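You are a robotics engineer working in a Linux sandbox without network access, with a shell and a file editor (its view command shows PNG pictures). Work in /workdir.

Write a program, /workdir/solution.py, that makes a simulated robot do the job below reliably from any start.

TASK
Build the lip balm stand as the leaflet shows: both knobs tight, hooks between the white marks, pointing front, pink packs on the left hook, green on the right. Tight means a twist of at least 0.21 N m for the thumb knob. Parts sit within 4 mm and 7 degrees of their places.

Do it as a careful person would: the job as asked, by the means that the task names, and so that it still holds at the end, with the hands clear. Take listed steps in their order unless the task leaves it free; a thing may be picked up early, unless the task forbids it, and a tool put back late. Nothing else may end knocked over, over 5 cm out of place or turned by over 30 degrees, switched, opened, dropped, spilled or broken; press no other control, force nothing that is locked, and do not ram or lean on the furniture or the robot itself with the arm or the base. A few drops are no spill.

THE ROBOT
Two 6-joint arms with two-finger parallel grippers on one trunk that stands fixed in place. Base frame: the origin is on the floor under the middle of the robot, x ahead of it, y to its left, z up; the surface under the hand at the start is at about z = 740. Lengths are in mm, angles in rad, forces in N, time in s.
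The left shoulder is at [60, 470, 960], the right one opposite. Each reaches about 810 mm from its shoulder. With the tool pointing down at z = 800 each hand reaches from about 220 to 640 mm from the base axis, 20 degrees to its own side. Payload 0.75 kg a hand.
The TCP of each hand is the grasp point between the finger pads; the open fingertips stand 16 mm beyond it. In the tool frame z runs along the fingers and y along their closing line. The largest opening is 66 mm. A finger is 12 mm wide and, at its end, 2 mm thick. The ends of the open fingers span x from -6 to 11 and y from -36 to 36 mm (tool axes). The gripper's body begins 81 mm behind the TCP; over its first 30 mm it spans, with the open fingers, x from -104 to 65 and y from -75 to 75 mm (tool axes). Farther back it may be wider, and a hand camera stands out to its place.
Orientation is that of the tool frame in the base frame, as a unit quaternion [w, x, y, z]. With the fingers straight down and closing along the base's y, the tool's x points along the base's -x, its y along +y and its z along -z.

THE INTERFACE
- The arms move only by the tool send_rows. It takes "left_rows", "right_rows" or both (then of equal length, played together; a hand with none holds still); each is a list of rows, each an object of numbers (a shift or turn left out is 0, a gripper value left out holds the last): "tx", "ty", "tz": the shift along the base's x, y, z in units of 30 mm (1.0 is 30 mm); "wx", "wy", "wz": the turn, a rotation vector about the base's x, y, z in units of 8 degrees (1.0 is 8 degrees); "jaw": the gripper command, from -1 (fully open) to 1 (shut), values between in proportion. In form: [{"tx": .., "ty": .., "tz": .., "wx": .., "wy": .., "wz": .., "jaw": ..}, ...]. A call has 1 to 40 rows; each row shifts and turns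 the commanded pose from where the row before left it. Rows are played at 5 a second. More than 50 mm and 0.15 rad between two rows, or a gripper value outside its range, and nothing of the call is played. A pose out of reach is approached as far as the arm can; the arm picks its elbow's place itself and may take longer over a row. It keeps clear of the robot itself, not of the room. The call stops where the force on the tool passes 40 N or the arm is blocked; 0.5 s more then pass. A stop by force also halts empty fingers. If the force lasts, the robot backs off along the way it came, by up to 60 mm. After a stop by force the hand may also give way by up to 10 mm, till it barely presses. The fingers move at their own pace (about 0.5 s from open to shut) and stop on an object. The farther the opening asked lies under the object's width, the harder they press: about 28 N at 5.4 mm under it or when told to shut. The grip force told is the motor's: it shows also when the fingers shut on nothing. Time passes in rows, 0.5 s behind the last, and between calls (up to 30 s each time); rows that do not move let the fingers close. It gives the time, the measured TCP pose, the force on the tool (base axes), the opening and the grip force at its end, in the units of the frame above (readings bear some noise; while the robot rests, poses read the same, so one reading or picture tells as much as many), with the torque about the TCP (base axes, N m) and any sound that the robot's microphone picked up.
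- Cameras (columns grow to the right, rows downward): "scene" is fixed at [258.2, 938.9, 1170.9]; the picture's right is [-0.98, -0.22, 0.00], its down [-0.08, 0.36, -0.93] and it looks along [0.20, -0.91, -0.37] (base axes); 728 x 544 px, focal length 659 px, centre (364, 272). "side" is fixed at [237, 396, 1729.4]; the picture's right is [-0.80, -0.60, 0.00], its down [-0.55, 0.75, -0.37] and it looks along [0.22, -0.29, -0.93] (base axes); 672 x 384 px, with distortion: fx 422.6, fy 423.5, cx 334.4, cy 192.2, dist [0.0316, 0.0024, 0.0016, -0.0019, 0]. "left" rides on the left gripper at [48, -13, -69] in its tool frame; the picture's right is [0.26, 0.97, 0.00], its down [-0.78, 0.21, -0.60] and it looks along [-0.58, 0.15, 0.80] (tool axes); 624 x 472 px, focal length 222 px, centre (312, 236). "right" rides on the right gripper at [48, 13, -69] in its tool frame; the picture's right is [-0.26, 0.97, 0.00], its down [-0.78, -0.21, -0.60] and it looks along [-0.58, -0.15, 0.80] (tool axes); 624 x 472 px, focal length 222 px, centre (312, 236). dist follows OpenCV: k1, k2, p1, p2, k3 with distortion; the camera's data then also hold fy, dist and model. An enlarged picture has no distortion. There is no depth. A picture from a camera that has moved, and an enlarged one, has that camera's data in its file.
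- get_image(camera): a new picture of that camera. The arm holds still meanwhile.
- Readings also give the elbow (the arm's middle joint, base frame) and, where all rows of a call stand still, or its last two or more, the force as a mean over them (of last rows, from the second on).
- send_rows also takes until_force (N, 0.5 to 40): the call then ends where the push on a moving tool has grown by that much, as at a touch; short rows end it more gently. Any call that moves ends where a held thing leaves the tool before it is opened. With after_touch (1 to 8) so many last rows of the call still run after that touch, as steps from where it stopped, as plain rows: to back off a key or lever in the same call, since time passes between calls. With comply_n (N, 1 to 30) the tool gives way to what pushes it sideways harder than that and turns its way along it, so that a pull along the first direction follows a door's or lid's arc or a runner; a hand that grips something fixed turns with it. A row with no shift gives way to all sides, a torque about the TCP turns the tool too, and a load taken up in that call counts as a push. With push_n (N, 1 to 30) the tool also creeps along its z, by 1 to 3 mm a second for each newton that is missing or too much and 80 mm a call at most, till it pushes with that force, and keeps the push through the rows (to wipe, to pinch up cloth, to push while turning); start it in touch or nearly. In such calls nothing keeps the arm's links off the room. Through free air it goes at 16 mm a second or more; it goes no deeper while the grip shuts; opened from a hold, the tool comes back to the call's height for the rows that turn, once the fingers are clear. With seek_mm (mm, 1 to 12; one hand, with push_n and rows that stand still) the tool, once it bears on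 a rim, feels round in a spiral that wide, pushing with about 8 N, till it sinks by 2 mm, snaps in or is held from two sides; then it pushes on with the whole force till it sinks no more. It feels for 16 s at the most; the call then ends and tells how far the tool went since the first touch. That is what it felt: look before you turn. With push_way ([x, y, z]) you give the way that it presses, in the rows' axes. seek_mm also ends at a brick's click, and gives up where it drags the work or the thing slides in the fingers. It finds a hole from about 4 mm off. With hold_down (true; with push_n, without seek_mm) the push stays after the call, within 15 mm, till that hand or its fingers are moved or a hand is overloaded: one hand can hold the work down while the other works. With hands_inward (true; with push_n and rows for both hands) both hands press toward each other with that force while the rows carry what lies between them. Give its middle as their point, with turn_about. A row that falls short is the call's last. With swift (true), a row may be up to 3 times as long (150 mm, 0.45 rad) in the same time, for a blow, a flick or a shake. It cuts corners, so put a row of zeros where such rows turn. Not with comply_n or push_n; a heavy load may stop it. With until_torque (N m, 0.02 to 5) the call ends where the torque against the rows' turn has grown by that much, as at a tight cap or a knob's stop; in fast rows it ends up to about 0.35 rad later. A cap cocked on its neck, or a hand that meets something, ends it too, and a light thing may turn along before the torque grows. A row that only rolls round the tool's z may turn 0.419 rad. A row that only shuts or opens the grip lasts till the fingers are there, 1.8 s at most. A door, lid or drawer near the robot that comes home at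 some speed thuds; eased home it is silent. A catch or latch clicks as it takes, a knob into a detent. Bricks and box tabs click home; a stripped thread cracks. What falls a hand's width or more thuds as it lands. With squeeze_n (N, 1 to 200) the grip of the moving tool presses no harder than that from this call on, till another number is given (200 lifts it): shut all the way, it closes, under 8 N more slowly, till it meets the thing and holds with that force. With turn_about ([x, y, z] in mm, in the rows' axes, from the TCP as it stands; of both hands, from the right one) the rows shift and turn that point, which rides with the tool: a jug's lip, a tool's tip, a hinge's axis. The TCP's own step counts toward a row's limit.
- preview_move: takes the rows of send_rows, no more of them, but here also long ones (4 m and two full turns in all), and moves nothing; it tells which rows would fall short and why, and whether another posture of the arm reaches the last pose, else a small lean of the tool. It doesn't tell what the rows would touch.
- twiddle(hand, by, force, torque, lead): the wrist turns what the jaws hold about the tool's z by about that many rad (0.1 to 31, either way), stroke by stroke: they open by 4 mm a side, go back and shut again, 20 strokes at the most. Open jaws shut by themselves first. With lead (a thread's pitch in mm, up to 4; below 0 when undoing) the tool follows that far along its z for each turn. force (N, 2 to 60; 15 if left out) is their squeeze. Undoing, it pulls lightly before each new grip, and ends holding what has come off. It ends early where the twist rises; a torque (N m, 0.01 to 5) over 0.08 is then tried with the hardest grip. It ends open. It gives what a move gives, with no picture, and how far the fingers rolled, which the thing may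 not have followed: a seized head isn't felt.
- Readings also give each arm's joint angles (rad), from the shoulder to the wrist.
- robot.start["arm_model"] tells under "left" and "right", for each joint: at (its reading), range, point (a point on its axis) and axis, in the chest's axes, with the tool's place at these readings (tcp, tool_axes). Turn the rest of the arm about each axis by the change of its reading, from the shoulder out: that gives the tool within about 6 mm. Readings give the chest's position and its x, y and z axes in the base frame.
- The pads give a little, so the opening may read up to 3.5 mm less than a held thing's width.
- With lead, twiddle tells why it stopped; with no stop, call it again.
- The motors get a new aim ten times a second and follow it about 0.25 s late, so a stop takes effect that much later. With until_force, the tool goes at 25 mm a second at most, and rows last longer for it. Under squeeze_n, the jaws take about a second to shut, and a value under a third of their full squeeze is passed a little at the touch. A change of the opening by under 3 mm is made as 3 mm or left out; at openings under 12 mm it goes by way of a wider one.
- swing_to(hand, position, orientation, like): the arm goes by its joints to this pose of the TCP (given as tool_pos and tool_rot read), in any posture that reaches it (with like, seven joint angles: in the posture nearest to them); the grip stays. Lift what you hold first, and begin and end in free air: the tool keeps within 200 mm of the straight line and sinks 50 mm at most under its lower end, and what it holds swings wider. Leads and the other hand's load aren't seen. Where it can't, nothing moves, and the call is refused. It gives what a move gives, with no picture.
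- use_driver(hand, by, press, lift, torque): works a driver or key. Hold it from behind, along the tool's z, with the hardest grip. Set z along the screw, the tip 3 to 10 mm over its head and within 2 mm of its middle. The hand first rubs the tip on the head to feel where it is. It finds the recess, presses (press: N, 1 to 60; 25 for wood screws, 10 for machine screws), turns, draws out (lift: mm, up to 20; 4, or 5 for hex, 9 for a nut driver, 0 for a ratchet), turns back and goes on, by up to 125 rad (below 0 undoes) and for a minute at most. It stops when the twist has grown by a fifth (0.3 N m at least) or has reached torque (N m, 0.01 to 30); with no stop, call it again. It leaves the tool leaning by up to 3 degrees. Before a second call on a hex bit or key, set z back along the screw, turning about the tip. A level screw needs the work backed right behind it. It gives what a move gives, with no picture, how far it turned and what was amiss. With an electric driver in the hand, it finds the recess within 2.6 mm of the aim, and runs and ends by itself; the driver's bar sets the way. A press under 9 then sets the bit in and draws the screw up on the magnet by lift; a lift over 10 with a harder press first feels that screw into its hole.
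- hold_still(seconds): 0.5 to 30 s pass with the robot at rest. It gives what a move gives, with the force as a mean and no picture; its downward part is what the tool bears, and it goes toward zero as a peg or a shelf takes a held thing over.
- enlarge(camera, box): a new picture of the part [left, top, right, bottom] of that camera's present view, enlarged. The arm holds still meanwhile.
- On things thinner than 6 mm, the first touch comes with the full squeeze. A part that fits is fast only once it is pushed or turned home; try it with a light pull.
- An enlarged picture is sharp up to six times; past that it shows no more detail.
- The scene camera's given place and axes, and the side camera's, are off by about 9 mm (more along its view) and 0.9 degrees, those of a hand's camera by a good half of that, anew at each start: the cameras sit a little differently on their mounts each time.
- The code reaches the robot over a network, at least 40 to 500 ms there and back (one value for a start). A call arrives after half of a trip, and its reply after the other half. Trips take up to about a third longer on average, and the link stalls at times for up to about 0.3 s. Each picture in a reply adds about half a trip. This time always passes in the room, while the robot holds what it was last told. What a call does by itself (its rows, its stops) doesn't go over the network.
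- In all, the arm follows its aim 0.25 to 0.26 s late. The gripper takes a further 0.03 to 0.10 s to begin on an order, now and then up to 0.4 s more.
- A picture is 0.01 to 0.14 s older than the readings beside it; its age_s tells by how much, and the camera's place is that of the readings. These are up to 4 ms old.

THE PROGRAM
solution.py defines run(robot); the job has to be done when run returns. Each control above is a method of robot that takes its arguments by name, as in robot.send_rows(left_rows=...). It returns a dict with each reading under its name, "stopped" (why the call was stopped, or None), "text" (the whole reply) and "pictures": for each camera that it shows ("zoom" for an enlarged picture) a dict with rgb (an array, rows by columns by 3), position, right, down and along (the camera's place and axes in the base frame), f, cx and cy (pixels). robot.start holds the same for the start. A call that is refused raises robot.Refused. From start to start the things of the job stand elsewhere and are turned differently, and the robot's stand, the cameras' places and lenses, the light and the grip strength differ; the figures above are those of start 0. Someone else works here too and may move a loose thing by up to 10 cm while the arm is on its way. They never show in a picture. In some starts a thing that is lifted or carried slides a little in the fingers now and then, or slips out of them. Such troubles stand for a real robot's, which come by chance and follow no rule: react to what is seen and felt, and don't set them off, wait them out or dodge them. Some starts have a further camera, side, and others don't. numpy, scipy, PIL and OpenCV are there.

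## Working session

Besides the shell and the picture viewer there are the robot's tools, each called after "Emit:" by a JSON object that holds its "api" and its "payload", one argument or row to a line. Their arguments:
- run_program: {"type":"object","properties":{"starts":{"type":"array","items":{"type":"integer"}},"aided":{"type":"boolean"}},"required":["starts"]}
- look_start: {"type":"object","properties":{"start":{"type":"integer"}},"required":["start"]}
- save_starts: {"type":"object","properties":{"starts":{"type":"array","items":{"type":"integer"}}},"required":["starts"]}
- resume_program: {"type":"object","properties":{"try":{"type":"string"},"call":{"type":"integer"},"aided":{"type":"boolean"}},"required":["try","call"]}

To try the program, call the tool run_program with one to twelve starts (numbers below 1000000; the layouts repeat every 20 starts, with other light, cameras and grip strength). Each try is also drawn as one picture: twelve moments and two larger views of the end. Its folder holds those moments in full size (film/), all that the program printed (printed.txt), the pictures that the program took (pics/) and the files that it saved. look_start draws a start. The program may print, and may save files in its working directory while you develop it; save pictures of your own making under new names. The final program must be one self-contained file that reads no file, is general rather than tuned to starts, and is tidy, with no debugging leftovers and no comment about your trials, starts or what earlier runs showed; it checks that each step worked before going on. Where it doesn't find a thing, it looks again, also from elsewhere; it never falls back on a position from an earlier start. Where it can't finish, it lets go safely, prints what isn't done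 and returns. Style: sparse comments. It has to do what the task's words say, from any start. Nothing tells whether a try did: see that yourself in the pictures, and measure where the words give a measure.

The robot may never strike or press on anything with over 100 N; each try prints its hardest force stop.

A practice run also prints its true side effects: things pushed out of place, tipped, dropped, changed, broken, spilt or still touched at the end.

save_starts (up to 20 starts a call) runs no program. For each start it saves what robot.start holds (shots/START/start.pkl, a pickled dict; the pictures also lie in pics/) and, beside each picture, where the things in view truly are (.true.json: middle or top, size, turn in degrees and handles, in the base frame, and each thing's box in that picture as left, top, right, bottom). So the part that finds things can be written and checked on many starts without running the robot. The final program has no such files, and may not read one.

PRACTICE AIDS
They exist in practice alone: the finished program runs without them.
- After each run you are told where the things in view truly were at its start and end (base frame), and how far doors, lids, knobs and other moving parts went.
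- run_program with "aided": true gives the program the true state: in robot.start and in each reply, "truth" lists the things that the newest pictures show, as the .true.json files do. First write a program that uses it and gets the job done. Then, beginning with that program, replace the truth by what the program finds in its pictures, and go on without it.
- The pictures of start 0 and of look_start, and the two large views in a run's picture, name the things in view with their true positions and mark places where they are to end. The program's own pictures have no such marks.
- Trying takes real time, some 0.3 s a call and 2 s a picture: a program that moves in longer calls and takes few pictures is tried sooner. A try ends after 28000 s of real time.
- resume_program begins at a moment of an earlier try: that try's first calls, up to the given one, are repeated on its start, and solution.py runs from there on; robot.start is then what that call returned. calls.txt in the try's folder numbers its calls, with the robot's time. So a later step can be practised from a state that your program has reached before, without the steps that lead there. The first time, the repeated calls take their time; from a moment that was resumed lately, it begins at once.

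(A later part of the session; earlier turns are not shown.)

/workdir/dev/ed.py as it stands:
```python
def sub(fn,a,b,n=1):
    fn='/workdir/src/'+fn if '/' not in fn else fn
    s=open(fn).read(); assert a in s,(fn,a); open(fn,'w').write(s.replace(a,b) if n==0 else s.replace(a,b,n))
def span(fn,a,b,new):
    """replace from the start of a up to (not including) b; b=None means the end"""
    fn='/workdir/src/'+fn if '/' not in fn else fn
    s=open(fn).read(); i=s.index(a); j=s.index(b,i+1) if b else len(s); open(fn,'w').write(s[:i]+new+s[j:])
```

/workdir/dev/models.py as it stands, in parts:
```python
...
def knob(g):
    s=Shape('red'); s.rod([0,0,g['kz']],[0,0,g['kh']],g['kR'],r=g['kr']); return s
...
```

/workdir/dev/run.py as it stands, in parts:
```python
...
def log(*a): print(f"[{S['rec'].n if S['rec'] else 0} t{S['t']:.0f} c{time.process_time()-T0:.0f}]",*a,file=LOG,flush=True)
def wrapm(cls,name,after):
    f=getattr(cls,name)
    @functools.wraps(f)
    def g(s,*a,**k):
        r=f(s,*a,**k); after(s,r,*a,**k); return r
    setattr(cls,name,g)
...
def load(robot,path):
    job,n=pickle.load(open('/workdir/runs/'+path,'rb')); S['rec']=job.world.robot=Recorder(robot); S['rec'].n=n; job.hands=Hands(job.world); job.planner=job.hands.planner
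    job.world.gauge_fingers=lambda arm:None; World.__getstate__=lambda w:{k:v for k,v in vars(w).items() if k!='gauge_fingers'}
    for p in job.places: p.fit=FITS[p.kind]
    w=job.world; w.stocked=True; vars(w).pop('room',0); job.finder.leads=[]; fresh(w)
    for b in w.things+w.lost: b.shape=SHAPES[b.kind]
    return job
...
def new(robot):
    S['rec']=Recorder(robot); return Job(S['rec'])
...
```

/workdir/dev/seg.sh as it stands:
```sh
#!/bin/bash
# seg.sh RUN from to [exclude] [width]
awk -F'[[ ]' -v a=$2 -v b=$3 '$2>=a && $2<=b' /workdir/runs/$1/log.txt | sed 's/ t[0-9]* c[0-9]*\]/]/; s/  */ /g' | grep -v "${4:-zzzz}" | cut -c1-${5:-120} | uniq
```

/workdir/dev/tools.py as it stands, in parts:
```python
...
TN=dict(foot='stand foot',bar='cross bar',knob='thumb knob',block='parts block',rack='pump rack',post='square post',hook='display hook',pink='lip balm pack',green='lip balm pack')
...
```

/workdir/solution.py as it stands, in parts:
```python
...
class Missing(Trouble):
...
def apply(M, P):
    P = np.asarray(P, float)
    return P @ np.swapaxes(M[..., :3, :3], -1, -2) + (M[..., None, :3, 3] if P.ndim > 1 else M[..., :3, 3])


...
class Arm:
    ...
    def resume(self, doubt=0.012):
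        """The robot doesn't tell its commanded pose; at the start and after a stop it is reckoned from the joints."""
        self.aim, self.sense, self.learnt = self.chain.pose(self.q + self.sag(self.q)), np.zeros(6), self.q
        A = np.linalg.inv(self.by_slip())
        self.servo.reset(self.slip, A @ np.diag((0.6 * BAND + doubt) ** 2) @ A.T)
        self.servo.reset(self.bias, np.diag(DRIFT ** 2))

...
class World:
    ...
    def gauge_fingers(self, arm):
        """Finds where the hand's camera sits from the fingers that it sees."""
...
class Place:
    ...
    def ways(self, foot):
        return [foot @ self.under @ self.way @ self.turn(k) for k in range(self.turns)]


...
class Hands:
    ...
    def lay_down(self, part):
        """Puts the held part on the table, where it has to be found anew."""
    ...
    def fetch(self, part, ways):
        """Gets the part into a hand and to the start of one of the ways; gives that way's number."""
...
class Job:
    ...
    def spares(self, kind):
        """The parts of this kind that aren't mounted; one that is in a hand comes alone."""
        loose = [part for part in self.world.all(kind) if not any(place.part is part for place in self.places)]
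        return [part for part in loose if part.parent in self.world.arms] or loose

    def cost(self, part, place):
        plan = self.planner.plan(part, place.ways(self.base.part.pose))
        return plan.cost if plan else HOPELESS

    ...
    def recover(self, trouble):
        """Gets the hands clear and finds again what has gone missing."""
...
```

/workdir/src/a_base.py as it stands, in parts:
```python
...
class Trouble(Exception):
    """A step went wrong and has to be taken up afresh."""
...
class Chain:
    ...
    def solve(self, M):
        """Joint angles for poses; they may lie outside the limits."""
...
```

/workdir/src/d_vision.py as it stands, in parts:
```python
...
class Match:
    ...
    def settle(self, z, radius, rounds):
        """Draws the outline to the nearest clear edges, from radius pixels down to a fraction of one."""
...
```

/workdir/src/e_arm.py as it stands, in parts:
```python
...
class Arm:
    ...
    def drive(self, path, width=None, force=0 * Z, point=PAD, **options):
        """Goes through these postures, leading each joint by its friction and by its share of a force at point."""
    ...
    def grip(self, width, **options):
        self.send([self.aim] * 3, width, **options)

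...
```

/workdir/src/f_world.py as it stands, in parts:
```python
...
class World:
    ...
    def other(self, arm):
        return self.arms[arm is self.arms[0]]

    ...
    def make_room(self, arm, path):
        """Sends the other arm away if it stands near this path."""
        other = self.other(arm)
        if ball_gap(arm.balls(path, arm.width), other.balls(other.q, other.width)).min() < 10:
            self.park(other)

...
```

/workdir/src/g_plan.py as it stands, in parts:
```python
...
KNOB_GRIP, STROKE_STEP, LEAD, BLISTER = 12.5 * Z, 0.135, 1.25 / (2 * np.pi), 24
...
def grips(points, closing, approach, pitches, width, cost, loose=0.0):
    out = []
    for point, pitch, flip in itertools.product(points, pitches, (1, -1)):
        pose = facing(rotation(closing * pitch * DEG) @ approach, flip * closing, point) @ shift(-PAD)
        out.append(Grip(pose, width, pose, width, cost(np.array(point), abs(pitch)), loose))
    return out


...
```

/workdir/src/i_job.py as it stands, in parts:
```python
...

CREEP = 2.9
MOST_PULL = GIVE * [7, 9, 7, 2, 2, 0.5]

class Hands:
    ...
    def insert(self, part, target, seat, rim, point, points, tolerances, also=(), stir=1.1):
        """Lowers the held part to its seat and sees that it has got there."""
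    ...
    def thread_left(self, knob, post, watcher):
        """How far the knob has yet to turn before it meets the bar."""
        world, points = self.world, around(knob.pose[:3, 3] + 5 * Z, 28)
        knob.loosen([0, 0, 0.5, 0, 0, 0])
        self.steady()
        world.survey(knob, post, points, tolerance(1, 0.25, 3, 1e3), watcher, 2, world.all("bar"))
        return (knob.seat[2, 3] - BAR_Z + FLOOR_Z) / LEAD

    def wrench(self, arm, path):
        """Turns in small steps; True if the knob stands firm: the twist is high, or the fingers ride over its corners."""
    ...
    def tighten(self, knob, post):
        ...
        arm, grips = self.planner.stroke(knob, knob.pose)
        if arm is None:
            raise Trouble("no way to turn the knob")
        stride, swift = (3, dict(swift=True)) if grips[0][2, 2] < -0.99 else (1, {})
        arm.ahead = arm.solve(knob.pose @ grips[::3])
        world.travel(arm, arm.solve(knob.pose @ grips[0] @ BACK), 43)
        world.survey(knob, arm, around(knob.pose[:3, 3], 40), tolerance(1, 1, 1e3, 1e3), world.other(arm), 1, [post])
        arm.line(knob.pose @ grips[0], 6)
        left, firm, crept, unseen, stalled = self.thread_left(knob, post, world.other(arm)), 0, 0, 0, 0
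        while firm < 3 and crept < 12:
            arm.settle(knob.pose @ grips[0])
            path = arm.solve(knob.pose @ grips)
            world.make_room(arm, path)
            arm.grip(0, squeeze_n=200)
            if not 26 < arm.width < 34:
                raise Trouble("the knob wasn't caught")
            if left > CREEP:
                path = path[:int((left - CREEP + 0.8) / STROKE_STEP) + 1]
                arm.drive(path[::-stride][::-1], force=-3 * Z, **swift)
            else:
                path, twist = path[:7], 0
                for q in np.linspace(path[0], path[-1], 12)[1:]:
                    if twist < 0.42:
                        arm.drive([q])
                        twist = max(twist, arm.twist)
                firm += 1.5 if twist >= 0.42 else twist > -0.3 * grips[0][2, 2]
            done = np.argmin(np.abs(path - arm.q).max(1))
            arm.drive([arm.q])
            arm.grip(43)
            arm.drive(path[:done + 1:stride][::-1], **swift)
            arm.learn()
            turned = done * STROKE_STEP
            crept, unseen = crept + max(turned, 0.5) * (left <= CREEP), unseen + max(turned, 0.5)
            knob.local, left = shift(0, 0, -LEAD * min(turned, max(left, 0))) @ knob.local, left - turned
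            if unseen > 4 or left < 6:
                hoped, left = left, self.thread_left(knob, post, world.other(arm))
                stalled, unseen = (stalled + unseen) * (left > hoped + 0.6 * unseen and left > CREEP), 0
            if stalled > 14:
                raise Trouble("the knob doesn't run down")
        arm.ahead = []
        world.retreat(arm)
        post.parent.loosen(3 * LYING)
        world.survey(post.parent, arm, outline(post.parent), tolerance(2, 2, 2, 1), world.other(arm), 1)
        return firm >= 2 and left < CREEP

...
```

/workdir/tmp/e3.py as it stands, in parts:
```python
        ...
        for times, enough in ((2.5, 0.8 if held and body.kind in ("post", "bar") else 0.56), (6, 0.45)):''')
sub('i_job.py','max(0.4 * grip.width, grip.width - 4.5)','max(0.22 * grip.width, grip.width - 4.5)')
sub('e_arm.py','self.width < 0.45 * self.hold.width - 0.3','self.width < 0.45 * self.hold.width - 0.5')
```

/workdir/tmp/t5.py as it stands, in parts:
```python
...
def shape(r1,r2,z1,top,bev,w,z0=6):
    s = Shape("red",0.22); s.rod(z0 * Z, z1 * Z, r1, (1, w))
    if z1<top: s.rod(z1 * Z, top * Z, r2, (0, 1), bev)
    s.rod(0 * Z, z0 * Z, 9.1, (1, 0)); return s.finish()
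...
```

```bash
cd /workdir && dev/seg.sh 037_start38 1125 1185 "settle\|pic.* \(bar\|post\|foot\)" 125 | head -75
```

```text
[1127] pic250 right x1.7 green q0.71 n213 z3.3 d[0.5 -2.2 -1.2 | 1.0 0.7 -0.1]
[1128] pic251 scene x4.0 green q0.14 n231 z0.5 d[0.1 -0.3 -0.0 | -0.1 -0.0 -0.1]
[1128] pic251 scene x4.0 green q0.73 n233 z1.5 d[-6.8 -2.1 2.0 | 0.2 -3.3 -0.5]
[1129] pic252 left x2.6 green q0.87 n231 z2.0 d[0.3 1.3 -5.8 | 0.2 -0.3 0.1]
[1130] travel left [385. 137. 922.] err [0.8 2.9 1.1 | -0.1 -0.4 -0.1]
[1130] survey green sigma [1.2 2.2 3.3 | 0.7 0.4 0.5] abs[ 0.6 -0.1 -1.7]
[1133] grip right 0 -> 1.2
[1135] pic253 left x4.0 green q0.89 n205 z1.0 d[-0.3 1.6 -1.9 | 1.2 0.2 -0.3]
[1136] pic254 right x1.5 green q0.80 n146 z2.7 d[-0.6 1.8 0.5 | 0.2 -0.3 -0.7]
[1137] pic255 scene x4.0 green q0.69 n264 z2.5 d[0.4 1.8 -0.2 | -0.2 0.3 -0.4]
[1138] travel left [480. 65. 973.] err [0.5 3.3 -2.8 | 0.0 -0.1 0.4]
[1139] pic256 left x3.3 green q0.51 n184 z3.8 d[-0.3 1.5 0.9 | -0.2 -0.5 0.6]
[1139] pic256 left x3.3 green q0.87 n177 z4.3 d[-0.3 -10.5 3.0 | -11.4 5.8 -0.8]
[1139] survey green sigma [0.7 5.4 3.7 | 4.4 0.4 0.6] abs[ 1.3 -0. -12.1]
[1139] plan green 1.9 right at[24. -1. 92.] z[-1. 0.1 -0.3] y[-0.1 -1. 0. ]
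[1141] travel right [473. 69. 958.] err [1.7 -1.0 -0.7 | -0.1 -0.2 0.2]
[1142] pic257 scene x4.0 hook q0.39 n22 z0.7 d[-0.1 0.1 0.2 | 0.0 0.0 -0.0]
[1142] pic257 scene x4.0 hook q0.66 n14 z2.3 d[13.7 4.2 -4.6 | -3.2 -0.8 1.8]
[1142] pic257 scene x4.0 hook q0.38 n15 z1.5 d[13.5 1.5 -7.9 | -2.7 -3.2 0.8]
[1142] NOTSEEN hook pic 257
[1142] pic257 scene x4.0 green q0.62 n264 z6.4 d[1.6 -9.9 -2.4 | 7.1 -0.8 10.8]
[1142] survey green sigma [0.9 0.9 0.6 | 0.2 0.3 0.4] abs[ 4.8 1.5 -1. ] rel[ 1. 1.4 -0.8]
[1143] pic258 right x1.7 hook q0.78 n84 z3.5 d[-1.0 4.6 -0.9 | -0.4 0.0 0.1]
[1143] pic258 right x1.7 green q0.72 n98 z1.3 d[0.6 0.1 -0.3 | -0.0 -0.3 0.0]
[1144] pic259 scene x5.2 hook q0.52 n26 z0.8 d[0.1 0.1 -0.3 | 0.0 -0.0 0.0]
[1144] pic259 scene x5.2 hook q0.72 n14 z2.3 d[1.8 7.1 4.0 | 7.9 1.7 -5.3]
[1144] pic259 scene x5.2 green q0.78 n247 z2.3 d[-0.1 -0.3 -0.4 | -0.2 0.4 0.2]
[1145] pic260 left x4.4 green q0.87 n174 z3.4 d[-3.2 1.1 -4.0 | -0.0 -0.6 0.0]
[1146] travel left [469. 253. 978.] err [-0.1 2.1 -3.7 | -0.0 0.6 -0.8]
[1147] pic261 left x3.0 hook q0.81 n81 z1.4 d[-0.3 0.3 0.4 | 0.0 -0.0 0.1]
[1147] pic261 left x3.0 green q0.79 n214 z1.8 d[0.4 -0.0 -0.0 | 0.0 -0.1 0.1]
[1147] survey green sigma [0.1 0.2 0.1 | 0.2 0.1 0.1] abs[1.3 0.4 0.3] rel[-2.4 0.2 0.4]
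[1152] pic262 scene x5.2 green q0.82 n244 z0.8 d[0.6 -0.4 0.1 | 0.1 0.1 -0.0]
[1152] survey green sigma [0.3 0.2 0.1 | 0.2 0.1 0.2] abs[ 2.1 -0.1 0.1] rel[-1.5 -0.2 0.1]
[1156] pic263 left x2.9 hook q0.73 n81 z1.2 d[-0.1 0.1 -0.0 | -0.0 0.0 -0.0]
[1156] pic263 left x2.9 green q0.86 n197 z2.7 d[-0.5 0.9 0.1 | 0.0 -0.0 0.1]
[1156] survey green sigma [0.1 0.2 0.1 | 0.2 0.1 0.1] abs[ 1.8 -0.1 0.3] rel[-1.8 -0.2 0.3]
[1158] pic264 scene x4.1 hook q0.74 n53 z4.3 d[0.9 -0.4 1.3 | -0.3 -0.7 0.1]
[1158] pic264 scene x4.1 green q0.70 n254 z0.8 d[-0.1 0.2 0.7 | -0.1 -0.0 0.1]
[1159] pic265 left x4.3 hook q0.66 n116 z1.6 d[-0.1 -0.1 -0.1 | -0.1 0.1 -0.1]
[1159] pic265 left x4.3 green q0.75 n230 z2.6 d[-0.3 0.6 0.1 | -0.0 -0.0 0.1]
[1159] survey green sigma [0.1 0.2 0.1 | 0.2 0.1 0.2] abs[ 2.4 -0.2 -0.2] rel[-0.8 -0.4 -0.4]
[1159] TROUBLE the pack isn't on the rod | slide_pack < set_pack < mount < advance
[1159] PLACE front green pack 4.7
[1159] plan green 4.7 right at[16. -0. 82.] z[-0.9 0. -0.5] y[-0. -1. -0.] -> at[-16. 0. 104.] z[ 0.5 0. -0.9] y[ 0. -1. 0.] 
[1160] travel right [ 268. -43. 1063.] err [-0.8 1.7 1.9 | 0.4 -0.1 -0.2]
[1161] pic266 scene x4.7 green q0.73 n268 z0.8 d[1.1 -0.7 -0.6 | 0.1 -0.1 0.0]
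[1162] pic267 right x1.5 green q0.90 n141 z0.5 d[0.1 0.4 0.2 | -0.1 0.0 -0.1]
[1162] survey green sigma [0.9 0.5 1.0 | 0.2 0.2 0.3] abs[ 1.1 -0. -0.2]
[1164] travel left [ 184. -13. 1031.] err [-1.7 5.0 -1.1 | -0.2 -0.1 -0.2]
[1165] pic268 left x3.0 green q0.63 n179 z1.5 d[0.7 1.3 -0.3 | -0.1 -0.0 0.1]
[1165] survey green sigma [0.8 0.2 0.5 | 0.2 0.2 0.1] abs[ 0.5 -1. -0.7]
[1170] pic269 left x2.5 green q0.65 n165 z1.5 d[0.3 -0.4 -0.3 | -0.1 -0.0 0.1]
[1170] survey green sigma [0.7 0.1 0.3 | 0.2 0.1 0.1] abs[ 0.3 -0.8 0.1]
[1175] grip left 0 -> 1.2
[1176] grip right 12.2 -> 12.1
[1178] pic270 scene x4.7 green q0.75 n275 z0.5 d[-0.6 0.7 -0.5 | -0.3 0.3 0.0]
[1178] survey green sigma [0.8 0.5 0.5 | 0.3 0.2 0.2] abs[ 0.4 -1. -0.5]
[1178] plan green 0.7 left at[-16. 0. 102.] z[ 0.5 0. -0.9] y[-0. -1. -0.]
[1180] travel left [474. 128. 974.] err [6.4 0.6 3.8 | -0.9 -1.6 -0.6]
[1181] pic271 scene x4.2 hook q0.72 n112 z3.5 d[-0.9 0.0 -3.8 | -0.3 0.5 0.2]
[1181] pic271 scene x4.2 green q0.59 n281 z0.6 d[-1.0 1.1 1.8 | 0.3 0.0 0.3]
[1182] pic272 left x1.8 hook q0.67 n244 z3.6 d[-0.6 0.2 0.4 | 0.1 0.0 0.1]
[1182] pic272 left x1.8 green q0.52 n128 z1.2 d[0.1 -0.3 -0.1 | -0.2 -0.2 0.1]
[1182] pic272 left x1.8 green q0.62 n143 z2.8 d[3.3 -0.4 -1.2 | -5.3 1.7 0.6]
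[1183] travel right [421. 58. 978.] err [0.1 0.8 -2.0 | 0.1 -0.0 -0.3]
[1184] pic273 right x2.5 hook q0.61 n79 z2.2 d[0.2 -0.4 0.1 | -0.3 -0.1 0.1]
[1184] pic273 right x2.5 green q0.70 n274 z3.5 d[-1.5 -1.6 2.3 | -1.4 3.3 -3.8]
[1184] survey green sigma [0.2 0.2 0.2 | 0.2 0.3 0.2] abs[ 1.1 -0.1 0.2] rel[-1.1 -0.4 0.3]
[1185] pic274 right x2.0 hook q0.59 n57 z1.6 d[0.0 -0.1 -0.0 | -0.1 -0.1 -0.0]
[1185] pic274 right x2.0 green q0.67 n273 z2.7 d[0.5 -0.1 -0.2 | 0.1 -0.1 -0.1]
[1185] survey green sigma [0.1 0.1 0.1 | 0.2 0.2 0.2] abs[ 1.1 -0.1 -0.2] rel[-1.2 -0.5 -0.2]
```

```bash
cd /workdir && python3 - <<'E'
import sys; sys.path.insert(0,'dev')
from ed import *
span('i_job.py','        left, firm, crept, unseen, stalled','            done = np.argmin','''        left, firm, crept, unseen, stalled = self.thread_left(knob, post, world.other(arm)), 0, 0, 0, 0
        wary = False
        while firm < 2 and crept < 12:
            arm.settle(knob.pose @ grips[0])
            path, short = arm.solve(knob.pose @ grips), wary or left <= CREEP
            world.make_room(arm, path)
            arm.grip(0, squeeze_n=200)
            if not 26 < arm.width < 34:
                raise Trouble("the knob wasn't caught")
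            if short:
                wary = self.wrench(arm, path[:7])
                firm += wary
            else:
                path = path[:int((left - CREEP + 0.8) / STROKE_STEP) + 1]
                wary = not arm.drive(path[::-stride][::-1], force=-3 * Z, **swift) or arm.twist > FIRM
''')
sub('i_job.py','max(turned, 0.5) * (left <= CREEP)','max(turned, 0.5) * short')
sub('i_job.py','return firm >= 2 and left < CREEP','return firm == 2 and left < 2.5 * CREEP')
sub('i_job.py','if unseen > 4 or left < 6:','if unseen > 4 or left < 6 or wary:')
sub('i_job.py','CREEP = 2.9\n','CREEP, FIRM = 2.9, 0.42\n')
E
sed -n 238,295p src/i_job.py; dev/seg.sh 037_start28 770 812 "settle\|pic.* \(post\|foot\)" 125 | head -50
```

```text
        world.survey(knob, post, points, tolerance(1, 0.25, 3, 1e3), watcher, 2, world.all("bar"))
        return (knob.seat[2, 3] - BAR_Z + FLOOR_Z) / LEAD

    def wrench(self, arm, path):
        """Turns in small steps; True if the knob stands firm: the twist is high, or the fingers ride over its corners."""
        twist, widths = 0, [arm.width]
        for q in np.linspace(path[0], path[-1], 12)[1:]:
            if twist < FIRM:
                arm.drive([q])
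                twist, widths = max(twist, arm.twist), widths + [arm.width]
        return twist >= FIRM or (twist > -0.25 * arm.pose[2, 2] and np.ptp(widths) > 0.7)

    def tighten(self, knob, post):
        """Runs the knob down in long strokes, then in short ones; True once it has stood firm twice."""
        world = self.world
        arm, grips = self.planner.stroke(knob, knob.pose)
        if arm is None:
            raise Trouble("no way to turn the knob")
        stride, swift = (3, dict(swift=True)) if grips[0][2, 2] < -0.99 else (1, {})
        arm.ahead = arm.solve(knob.pose @ grips[::3])
        world.travel(arm, arm.solve(knob.pose @ grips[0] @ BACK), 43)
        world.survey(knob, arm, around(knob.pose[:3, 3], 40), tolerance(1, 1, 1e3, 1e3), world.other(arm), 1, [post])
        arm.line(knob.pose @ grips[0], 6)
        left, firm, crept, unseen, stalled = self.thread_left(knob, post, world.other(arm)), 0, 0, 0, 0
        wary = False
        while firm < 2 and crept < 12:
            arm.settle(knob.pose @ grips[0])
            path, short = arm.solve(knob.pose @ grips), wary or left <= CREEP
            world.make_room(arm, path)
            arm.grip(0, squeeze_n=200)
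            if not 26 < arm.width < 34:
                raise Trouble("the knob wasn't caught")
            if short:
                wary = self.wrench(arm, path[:7])
                firm += wary
            else:
                path = path[:int((left - CREEP + 0.8) / STROKE_STEP) + 1]
                wary = not arm.drive(path[::-stride][::-1], force=-3 * Z, **swift) or arm.twist > FIRM
            done = np.argmin(np.abs(path - arm.q).max(1))
            arm.drive([arm.q])
            arm.grip(43)
            arm.drive(path[:done + 1:stride][::-1], **swift)
            arm.learn()
            turned = done * STROKE_STEP
            crept, unseen = crept + max(turned, 0.5) * short, unseen + max(turned, 0.5)
            knob.local, left = shift(0, 0, -LEAD * min(turned, max(left, 0))) @ knob.local, left - turned
            if unseen > 4 or left < 6 or wary:
                hoped, left = left, self.thread_left(knob, post, world.other(arm))
                stalled, unseen = (stalled + unseen) * (left > hoped + 0.6 * unseen and left > CREEP), 0
            if stalled > 14:
                raise Trouble("the knob doesn't run down")
        arm.ahead = []
        world.retreat(arm)
        post.parent.loosen(3 * LYING)
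        world.survey(post.parent, arm, outline(post.parent), tolerance(2, 2, 2, 1), world.other(arm), 1)
        return firm == 2 and left < 2.5 * CREEP

    def set_hook(self, hook, place, seat):
[772] LIFTED
[773] pic165 scene x6.0 hook q0.74 n256 z1.2 d[-0.5 -0.0 0.9 | -0.2 1.3 -0.1]
[773] survey hook sigma [0.6 0.5 0.5 | 0.4 0.2 0.2] abs[ 2.7 1.6 -0.2]
[773] plan hook 3.8 left at[ 0. -24. -9.] z[ 0.4 0.5 -0.8] y[-0.9 -0. -0.5]
[774] travel left [ 481. 196. 1009.] err [0.8 -3.1 -1.8 | -1.5 -0.3 -0.4]
[775] pic166 left x1.2 bar q0.83 n167 z2.4 d[-1.0 1.3 1.6 | -0.8 0.6 -0.4]
[775] pic166 left x1.2 hook q0.83 n114 z0.7 d[0.2 -0.7 -0.8 | 0.3 -0.1 0.3]
[776] pic167 scene x3.7 bar q0.79 n227 z3.9 d[-0.3 0.7 -0.4 | 0.2 0.0 -0.0]
[776] pic167 scene x3.7 hook q0.42 n24 z0.9 d[-0.2 -0.4 0.6 | -0.2 -0.0 -0.1]
[776] pic167 scene x3.7 hook q0.70 n25 z1.0 d[0.4 0.3 -3.1 | 2.5 1.4 -0.1]
[777] travel right [ 311. 130. 1072.] err [2.6 0.7 -2.3 | -0.2 -0.0 -0.4]
[778] pic168 right x3.5 bar q0.80 n203 z1.7 d[-0.1 0.1 -0.9 | -0.0 -0.0 0.1]
[778] pic168 right x3.5 hook q0.71 n180 z1.9 d[1.6 -0.2 2.0 | 0.8 1.3 -2.4]
[778] survey hook sigma [0.5 0.3 0.2 | 0.3 0.4 0.2] abs[2. 0.8 0.4] rel[ 0.4 -0.2 0.3]
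[779] pic169 scene x6.0 bar q0.52 n280 z6.0 d[1.3 -1.6 1.6 | 0.2 0.2 0.1]
[779] pic169 scene x6.0 bar q0.83 n267 z1.3 d[1.3 -3.0 -0.4 | 0.6 0.1 0.2]
[779] pic169 scene x6.0 hook q0.54 n247 z4.3 d[0.7 -0.4 2.6 | 0.2 -0.2 -0.1]
[779] pic169 scene x6.0 hook q0.67 n244 z1.0 d[1.0 -2.6 2.3 | 1.2 0.1 -0.2]
[780] pic170 right x4.3 bar q0.56 n185 z5.8 d[0.9 -1.1 -2.1 | 1.2 0.3 -0.1]
[780] pic170 right x4.3 hook q0.71 n222 z5.1 d[-1.0 -2.2 -0.3 | 1.2 0.4 -1.5]
[780] survey hook sigma [0.2 0.2 0.1 | 0.4 0.3 0.2] abs[2.3 0.6 0. ] rel[ 1.2 0.2 -0.4]
[783] pic171 left x1.8 bar q0.33 n101 z2.8 d[0.3 -0.7 -0.3 | 0.1 -0.1 -0.1]
[783] pic171 left x1.8 bar q0.82 n111 z0.9 d[0.6 -1.1 -0.2 | -0.6 0.2 1.2]
[783] pic171 left x1.8 hook q0.83 n112 z3.6 d[-1.3 -0.5 0.4 | 0.1 -0.1 -0.1]
[784] pic172 right x4.3 bar q0.73 n186 z0.8 d[-0.4 0.5 1.3 | -0.1 0.1 -0.1]
[784] pic172 right x4.3 hook q0.67 n228 z3.3 d[0.3 -1.6 2.1 | -0.6 0.0 -0.0]
[784] survey hook sigma [0.2 0.2 0.2 | 0.5 0.3 0.2] abs[ 2.6 1.1 -0.4] rel[-0.7 -0.2 -0.1]
[788] pic173 scene x6.0 bar q0.53 n280 z5.2 d[-3.0 -0.1 -1.8 | 0.1 -0.3 0.7]
[788] pic173 scene x6.0 bar q0.83 n270 z1.6 d[-3.0 -0.4 -1.7 | 0.6 -0.4 1.8]
[788] pic173 scene x6.0 hook q0.56 n246 z5.5 d[-1.6 -0.2 -0.4 | 0.3 0.6 0.7]
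[789] pic174 left x1.8 bar q0.57 n113 z2.8 d[1.5 -0.3 -1.6 | -0.2 -0.8 0.8]
[789] pic174 left x1.8 hook q0.85 n114 z0.7 d[-0.0 0.0 -0.0 | 0.0 0.0 -0.0]
[789] survey hook sigma [0.1 0.2 0.1 | 0.5 0.2 0.2] abs[1.2 0.7 0.4] rel[-0.1 -1.8 -0.2]
[795] sink True [-1.5 -1.2 2.7 | -0.6 -0.3 -0.5]
[796] pic175 right x4.3 bar q0.73 n195 z4.6 d[-3.3 0.8 -1.8 | -0.8 0.9 1.1]
[796] pic175 right x4.3 hook q0.23 n146 z1.9 d[-1.2 0.1 -0.4 | -1.1 -1.9 2.5]
[796] pic175 right x4.3 hook q0.43 n176 z2.4 d[2.2 -2.4 -2.9 | 5.9 14.5 -17.9]
[796] pic175 right x4.3 hook q0.26 n175 z2.1 d[-17.8 -8.4 -11.0 | 1.2 -4.2 -2.1]
[796] NOTSEEN hook pic 175
[797] pic176 scene x6.0 bar q0.78 n264 z6.0 d[0.3 -0.4 -0.0 | -0.7 0.1 0.2]
[797] pic176 scene x6.0 hook q0.39 n161 z2.4 d[1.3 -0.6 -1.5 | 4.0 1.9 1.8]
[797] pic176 scene x6.0 hook q0.64 n141 z3.6 d[-4.5 6.0 0.1 | -25.0 -13.1 -14.4]
[798] pic177 left x1.2 bar q0.61 n45 z3.0 d[1.0 -0.4 -0.2 | -0.1 0.1 0.1]
[798] pic177 left x1.2 hook q0.67 n123 z2.3 d[0.7 -0.7 -2.8 | 1.1 0.2 1.0]
[799] travel right [ 347. 108. 1029.] err [-1.1 1.0 -1.4 | -0.3 -0.1 0.1]
[800] pic178 right x3.7 bar q0.80 n243 z4.4 d[-0.1 -0.7 -0.8 | -0.4 0.0 -0.1]
[800] pic178 right x3.7 hook q0.69 n145 z5.3 d[-1.1 0.3 -1.0 | 0.3 1.2 -1.4]
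[800] survey hook sigma [0.2 0.3 0.3 | 0.4 0.2 0.2] abs[1.8 0.7 2.1] rel[ 0.8 -0.1 0.6]
[802] pic179 scene x6.0 bar q0.83 n280 z3.4 d[0.4 -0.6 -2.4 | 0.1 0.1 -0.2]
[802] pic179 scene x6.0 hook q0.57 n203 z4.8 d[0.3 -0.3 0.4 | -0.2 -0.2 -0.6]
```

```bash
cd /workdir && dev/seg.sh 037_start20 790 812 "settle\|pic" 175 | head -30; echo; dev/seg.sh 037_start23 945 975 "zzz" 125 | head -40
```

```text
[796] grip right 0 -> 0.7
[798] survey pink sigma [0.2 0.4 1.1 | 0.4 0.2 0.3] abs[-1.5 2.3 1.6]
[798] plan pink 7.8 right at[ 0. 0. 86.] z[ 0.5 -0. -0.9] y[-0. -1. -0.] -> at[ 16. 0. 104.] z[-0.5 0. -0.9] y[ 0. -1. 0.] H[398. -11. 997.]
[799] travel right [ 322. -10. 1049.] err [2.1 0.8 -2.0 | -0.1 0.2 0.3]
[800] survey pink sigma [0.8 0.2 0.9 | 0.2 0.5 0.2] abs[-2.7 1.8 0.9]
[800] TROUBLE no free way for the left arm | travel < grasp < fetch < mount < advance
[800] PLACE rear pink pack 8.0
[800] plan pink 8.0 right at[ 0. 0. 88.] z[ 0.5 0. -0.9] y[ 0. -1. -0.] -> at[ 16. 0. 104.] z[-0.5 0. -0.9] y[ 0. -1. 0.] H[ 424. -7. 1025.]
[801] travel right [ 338. 7. 1067.] err [-0.9 -0.0 -1.5 | 0.5 -0.1 -0.2]
[802] survey pink sigma [0.9 0.2 0.5 | 0.3 0.5 0.2] abs[-3.6 2.2 0.9]
[803] travel left [ 318. 25. 1136.] err [0.8 1.0 -0.5 | 0.0 0.1 -0.3]
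[804] survey pink sigma [0.6 0.3 0.9 | 0.2 0.4 0.2] abs[-2.8 2.2 0.3]
[809] survey pink sigma [0.6 0.4 0.7 | 0.2 0.2 0.2] abs[-3. 1.6 0.2]

[945] pic196 left x2.3 green q0.84 n280 z1.4 d[1.3 -0.4 0.9 | 0.2 0.7 0.1]
[945] survey green sigma [0.8 0.6 0.6 | 0.2 0.2 0.2] abs[-0.7 4.1 1.2]
[946] travel left [ 263. 228. 1186.] err [-1.0 -0.9 0.3 | 0.1 -0.1 -0.1]
[947] pic197 left x2.1 green q0.70 n195 z0.9 d[-0.1 0.3 0.2 | -0.1 0.0 0.1]
[947] survey green sigma [0.5 0.5 0.4 | 0.2 0.2 0.2] abs[-1.1 3.8 0.7]
[951] settle left [-1.1 1.7 4.0 | -0.2 -0.5 -0.1]
[952] pic198 left x1.8 green q0.74 n195 z0.8 d[-0.2 -0.0 0.0 | -0.1 -0.0 0.0]
[952] survey green sigma [0.3 0.5 0.3 | 0.1 0.2 0.2] abs[-1.2 4.2 1.3]
[956] settle left [-0.1 0.5 3.8 | -0.2 -0.5 0.1]
[959] settle left [1.8 -2.8 -4.5 | 0.4 0.3 -0.4]
[961] settle left [1.6 -2.0 -5.4 | 0.2 0.6 -0.2]
[961] TROUBLE the green pack wasn't caught | grasp < fetch < mount < advance
[962] grip left 26.2 -> 26.2
[963] PLACE rear green pack 5.4
[963] plan green 5.4 right at[15. 0. 86.] z[-0.9 -0. -0.5] y[ 0. -1. -0.] -> at[-16. 0. 104.] z[ 0.3 0. -1. ] y[ 0. -1. 0.] H
[964] travel right [ 308. -9. 1073.] err [0.5 2.0 0.5 | 0.2 -0.1 -0.2]
[965] pic199 left x6.0 green q0.69 n260 z0.6 d[0.6 0.6 -0.6 | -0.1 0.3 0.0]
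[966] pic200 scene x4.1 green q0.85 n174 z2.0 d[0.7 1.3 -0.9 | 0.1 0.4 0.2]
[966] survey green sigma [0.9 0.7 0.7 | 0.3 0.2 0.2] abs[0.8 4.1 0.6]
[967] travel left [ 349. 50. 1117.] err [1.8 1.3 -2.9 | 0.2 0.3 -0.1]
[968] pic201 left x2.5 green q0.60 n169 z0.6 d[0.1 0.5 0.3 | -0.1 0.0 0.0]
[968] survey green sigma [0.3 0.3 0.5 | 0.1 0.2 0.2] abs[ 0.9 3.9 -0.4]
[972] settle left [-0.0 0.9 -1.2 | 0.2 0.3 -0.2]
[973] pic202 left x2.1 green q0.65 n172 z1.0 d[-0.3 0.0 -0.3 | 0.0 -0.1 -0.0]
[973] survey green sigma [0.2 0.3 0.5 | 0.1 0.2 0.2] abs[1. 3.2 0.6]
[974] settle left [-0.1 0.0 0.5 | -0.1 -0.2 0.2]
```

```bash
cd /workdir && grep -l "slipped" runs/*/printed.txt | while read f; do echo $f $(grep -h slipped $f | cut -c1-70); done; grep -c "" /dev/null; grep -h "SOUND" runs/0[23]*/log.txt | cut -d']' -f2- | sort | uniq -c | sort -rn | head; grep -l "thud" runs/*/talk.txt; df -h /workdir | tail -1; du -sh runs
```

```text
runs/028_start3/printed.txt Trying again: the cross bar has slipped out
runs/032_start21/printed.txt Trying again: the hook has slipped out
runs/032_start30/printed.txt Trying again: the post has slipped out
0
      2  SOUND heard: thud
runs/024_start1/talk.txt
runs/024_start7/talk.txt
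/dev/vda        252G   11G   71G  14% /
9.2G	runs
```

```bash
cd /workdir && for r in 032_start30 028_start3; do n=$(grep -h "slipped" runs/$r/log.txt | head -1 | sed 's/^\[\([0-9]*\).*/\1/'); echo == $r $n; dev/seg.sh $r $((n-6)) $((n+25)) "pic\|settle" 150 | head -22; grep -A12 "^## $n " runs/$r/talk.txt | cut -c1-150 | head -9; done
```

```text
== 032_start30 111
[105] survey post sigma [0.4 0.3 0.8 | 0.2 0.2 0.2] abs[ 0.5 -2.2 -0. ]
[107] survey post sigma [0.5 0.2 0.7 | 0.2 0.2 0.2] abs[ 0.4 -2.6 -0. ]
[110] grip left 0 -> 15.4
[111] STOP send_rows stopped in row 8 (left hand): the held thing left the tool; the commanded pose is now the measured one 
[111] TROUBLE the post has slipped out | send < drive < line < fetch < mount < advance
[112] grip left 14 -> 13.9
[113] SCAN [571. 263. 740.] ['post']
[114] travel left [ 560. 287. 1038.] err [-1.9 -1.2 0.2 | -0.0 0.2 -0.3]
[116] FOUND post [459.1 244.6 747.9] 101.1 [ 2. -1.8 -0.1]
[116] PLACE left post 8.1
[116] plan post 8.0 left at[ 0. 3. 45.] z[ 0.2 -0.9 0.3] y[-1. -0.2 0. ] -> at[ 0. 0. 125.] z[0. 1. 0.] y[-1. 0. 0.] H[ 478. 26. 1166.]
[117] travel left [488. 238. 798.] err [-0.5 1.2 -4.4 | 0.2 0.0 0.1]
[119] survey post sigma [0.6 0.3 0.8 | 0.1 0.1 0.2] abs[ 0.7 -1.8 -0.1]
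[124] survey post sigma [0.5 0.2 0.7 | 0.1 0.1 0.2] abs[ 1.3 -1.9 -0.1]
[127] grip left 0 -> 15.4
[130] survey post sigma [0.8 0.5 0.8 | 0.7 0.2 0.3] abs[ 1. -1.1 -0.9]
[130] plan post 4.3 left at[-0. 1. 44.] z[-0. -1. 0.3] y[-1. 0. 0.] -> at[ 0. 0. 125.] z[0. 1. 0.] y[-1. 0. 0.] H[ 383. -20. 1108.]
[131] travel left [ 389. -10. 1068.] err [-1.0 0.7 -1.6 | 0.0 -0.3 -0.1]
[133] survey post sigma [0.4 0.7 0.7 | 0.2 0.2 0.6] abs[-0.7 -1.9 0. ]
[134] travel right [395. -81. 981.] err [0.1 -0.4 0.1 | 0.1 0.4 0.2]
[135] survey post sigma [0.3 0.6 0.6 | 0.2 0.2 0.6] abs[ 0.1 -2. 0.2]
## 111 send_rows {'left_rows': 8}
time: 155.8
left_tool_pos: [502.7, 253.7, 801.8]
left_tool_rot: [-0.157, 0.98, 0.027, 0.116]
left_ft_force: [1.2, 0.2, -0.2]
left_torque: [-0.04, 0.04, 0.01]
left_width: 0.0
left_finger_force: 20.9
left_joint angles: [0.611, 0.693, 0.0, 1.468, -0.463, 1.033, -2.225]
== 028_start3 216
[212] survey bar sigma [0.2 0.1 0.3 | 0.1 0.1 0.2] abs[0.5 2.2 0. ]
[215] grip left 0 -> 5.3
[216] STOP send_rows stopped in row 6 (left hand): the held thing left the tool; the commanded pose is now the measured one 
[216] TROUBLE the cross bar has slipped out | send < drive < line < fetch < mount < advance
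[217] grip left 14 -> 14.0
[218] SCAN [296. 95. 740.] ['bar']
[219] travel left [182. 19. 948.] err [-0.6 1.1 -3.3 | 0.3 -0.4 0.4]
[221] FOUND bar [294.8 98.2 740. ] 107.9 [ 1.7 2.2 -0. ]
[221] PLACE cross bar 1.8
[221] plan bar 1.8 left at[ 0. 0. 10.] z[ 0.3 0. -1. ] y[ 0. -1. 0.]
[222] travel left [299. 80. 804.] err [-1.0 -0.9 1.2 | -0.2 0.2 -0.5]
[223] survey bar sigma [0.2 0.1 0.3 | 0.2 0.3 0.2] abs[1.3 1.8 0.1]
[226] survey bar sigma [0.2 0.1 0.3 | 0.2 0.3 0.2] abs[1.2 2.1 0.1]
[229] grip left 0 -> 5.3
[231] survey bar sigma [0.4 1.1 0.8 | 0.2 0.3 0.2] abs[0.5 1. 0.3]
[231] plan bar 0.8 left at[ 2. -0. 9.] z[ 0.3 -0. -1. ] y[-0. -1. 0.]
[232] travel left [ 500. 108. 1026.] err [1.5 0.3 -2.9 | 0.4 0.1 -0.2]
[234] survey bar sigma [0.3 0.3 0.3 | 0.2 0.3 0.1] abs[ 0.7 2.3 -0.3] rel[-0.2 -0.3 -0.3]
[235] survey bar sigma [0.3 0.3 0.2 | 0.1 0.3 0.1] abs[ 0.7 2.3 -0.2] rel[-0.2 -0.3 -0.2]
[240] survey bar sigma [0.2 0.3 0.4 | 0.1 0.2 0.1] abs[0.9 2.5 0.4] rel[-0. -0.2 0.4]
## 216 send_rows {'left_rows': 8}
time: 392.8
left_tool_pos: [295.4, 84.9, 789.3]
left_tool_rot: [-0.106, 0.586, 0.8, 0.069]
left_ft_force: [2.0, -3.2, 0.0]
left_torque: [0.13, 0.09, 0.03]
left_width: 0.0
left_finger_force: 24.5
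left_joint angles: [1.042, 0.74, 0.0, 1.388, -0.044, 1.264, -0.204]
```

```bash
cd /workdir && cat >> dev/run.py <<'E'
def drop(arm):
    part=arm.load; arm.load=None; log('DROP',part.kind,apply(part.pose,part.shape.middle).round()); arm.grip(arm.width+14); arm.grip(0); arm.resume(); part.place(None,part.pose,np.zeros(6)); S['drop']=None
    T=S['rec'].get_image(camera='scene').get('truth') or []; c=apply(part.pose,part.shape.middle)
    T=[t for t in T if t['name']==TN[part.kind]]; log('LIES',[(t['centre'],t.get('tilt')) for t in T])
    raise Missing(part,'has slipped out')
wrapm(Hands,'lift',lambda h,r,part,astride:S.get('drop')==(part.kind,'lift') and drop(part.parent))
wrapm(World,'travel',lambda w,r,a,*x,**k:a.load and S.get('drop')==(a.load.kind,'travel') and drop(a))
E
cat > tmp/sol_drop.py <<'E'
import sys; sys.path.insert(0,'/workdir/dev')
from run import *
@guarded
def run(robot):
    j=new(robot); w=j.world; n=int(os.getcwd().split('start')[1])
    for arm in w.arms: w.gauge_fingers(arm)
    j.recover(Trouble())
    order=[('pink','lift'),('hook','lift'),('green','lift'),('knob','lift' if n%2 else 'travel'),('hook','travel')]
    if n%3==0: order=[('hook','lift'),('green','lift'),('pink','travel'),('knob','travel')]
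    for kind,when in order:
        place=next(p for p in j.places if p.kind==kind); ways=place.ways(j.base.part.pose)
        part=min(j.spares(kind),key=lambda p:j.cost(p,place)+100*(kind!='knob' and not p.parent)); S['drop']=(kind,when); trouble=None; got=False
        log('CASE',kind,when)
        for attempt in range(6):
            try:
                if trouble: j.recover(trouble)
                trouble=None
                if got: break
                j.hands.fetch(part,ways); log('GOT',kind); got=True
                j.hands.lay_down(part); raise Trouble('laid')
            except Trouble as t:
                trouble=t
                if "be found" in str(t): log('GAVEUP',t); return
        else: log('GAVEUP',trouble); return
E
cp tmp/sol_drop.py solution.py
```

```text
(no output)
```

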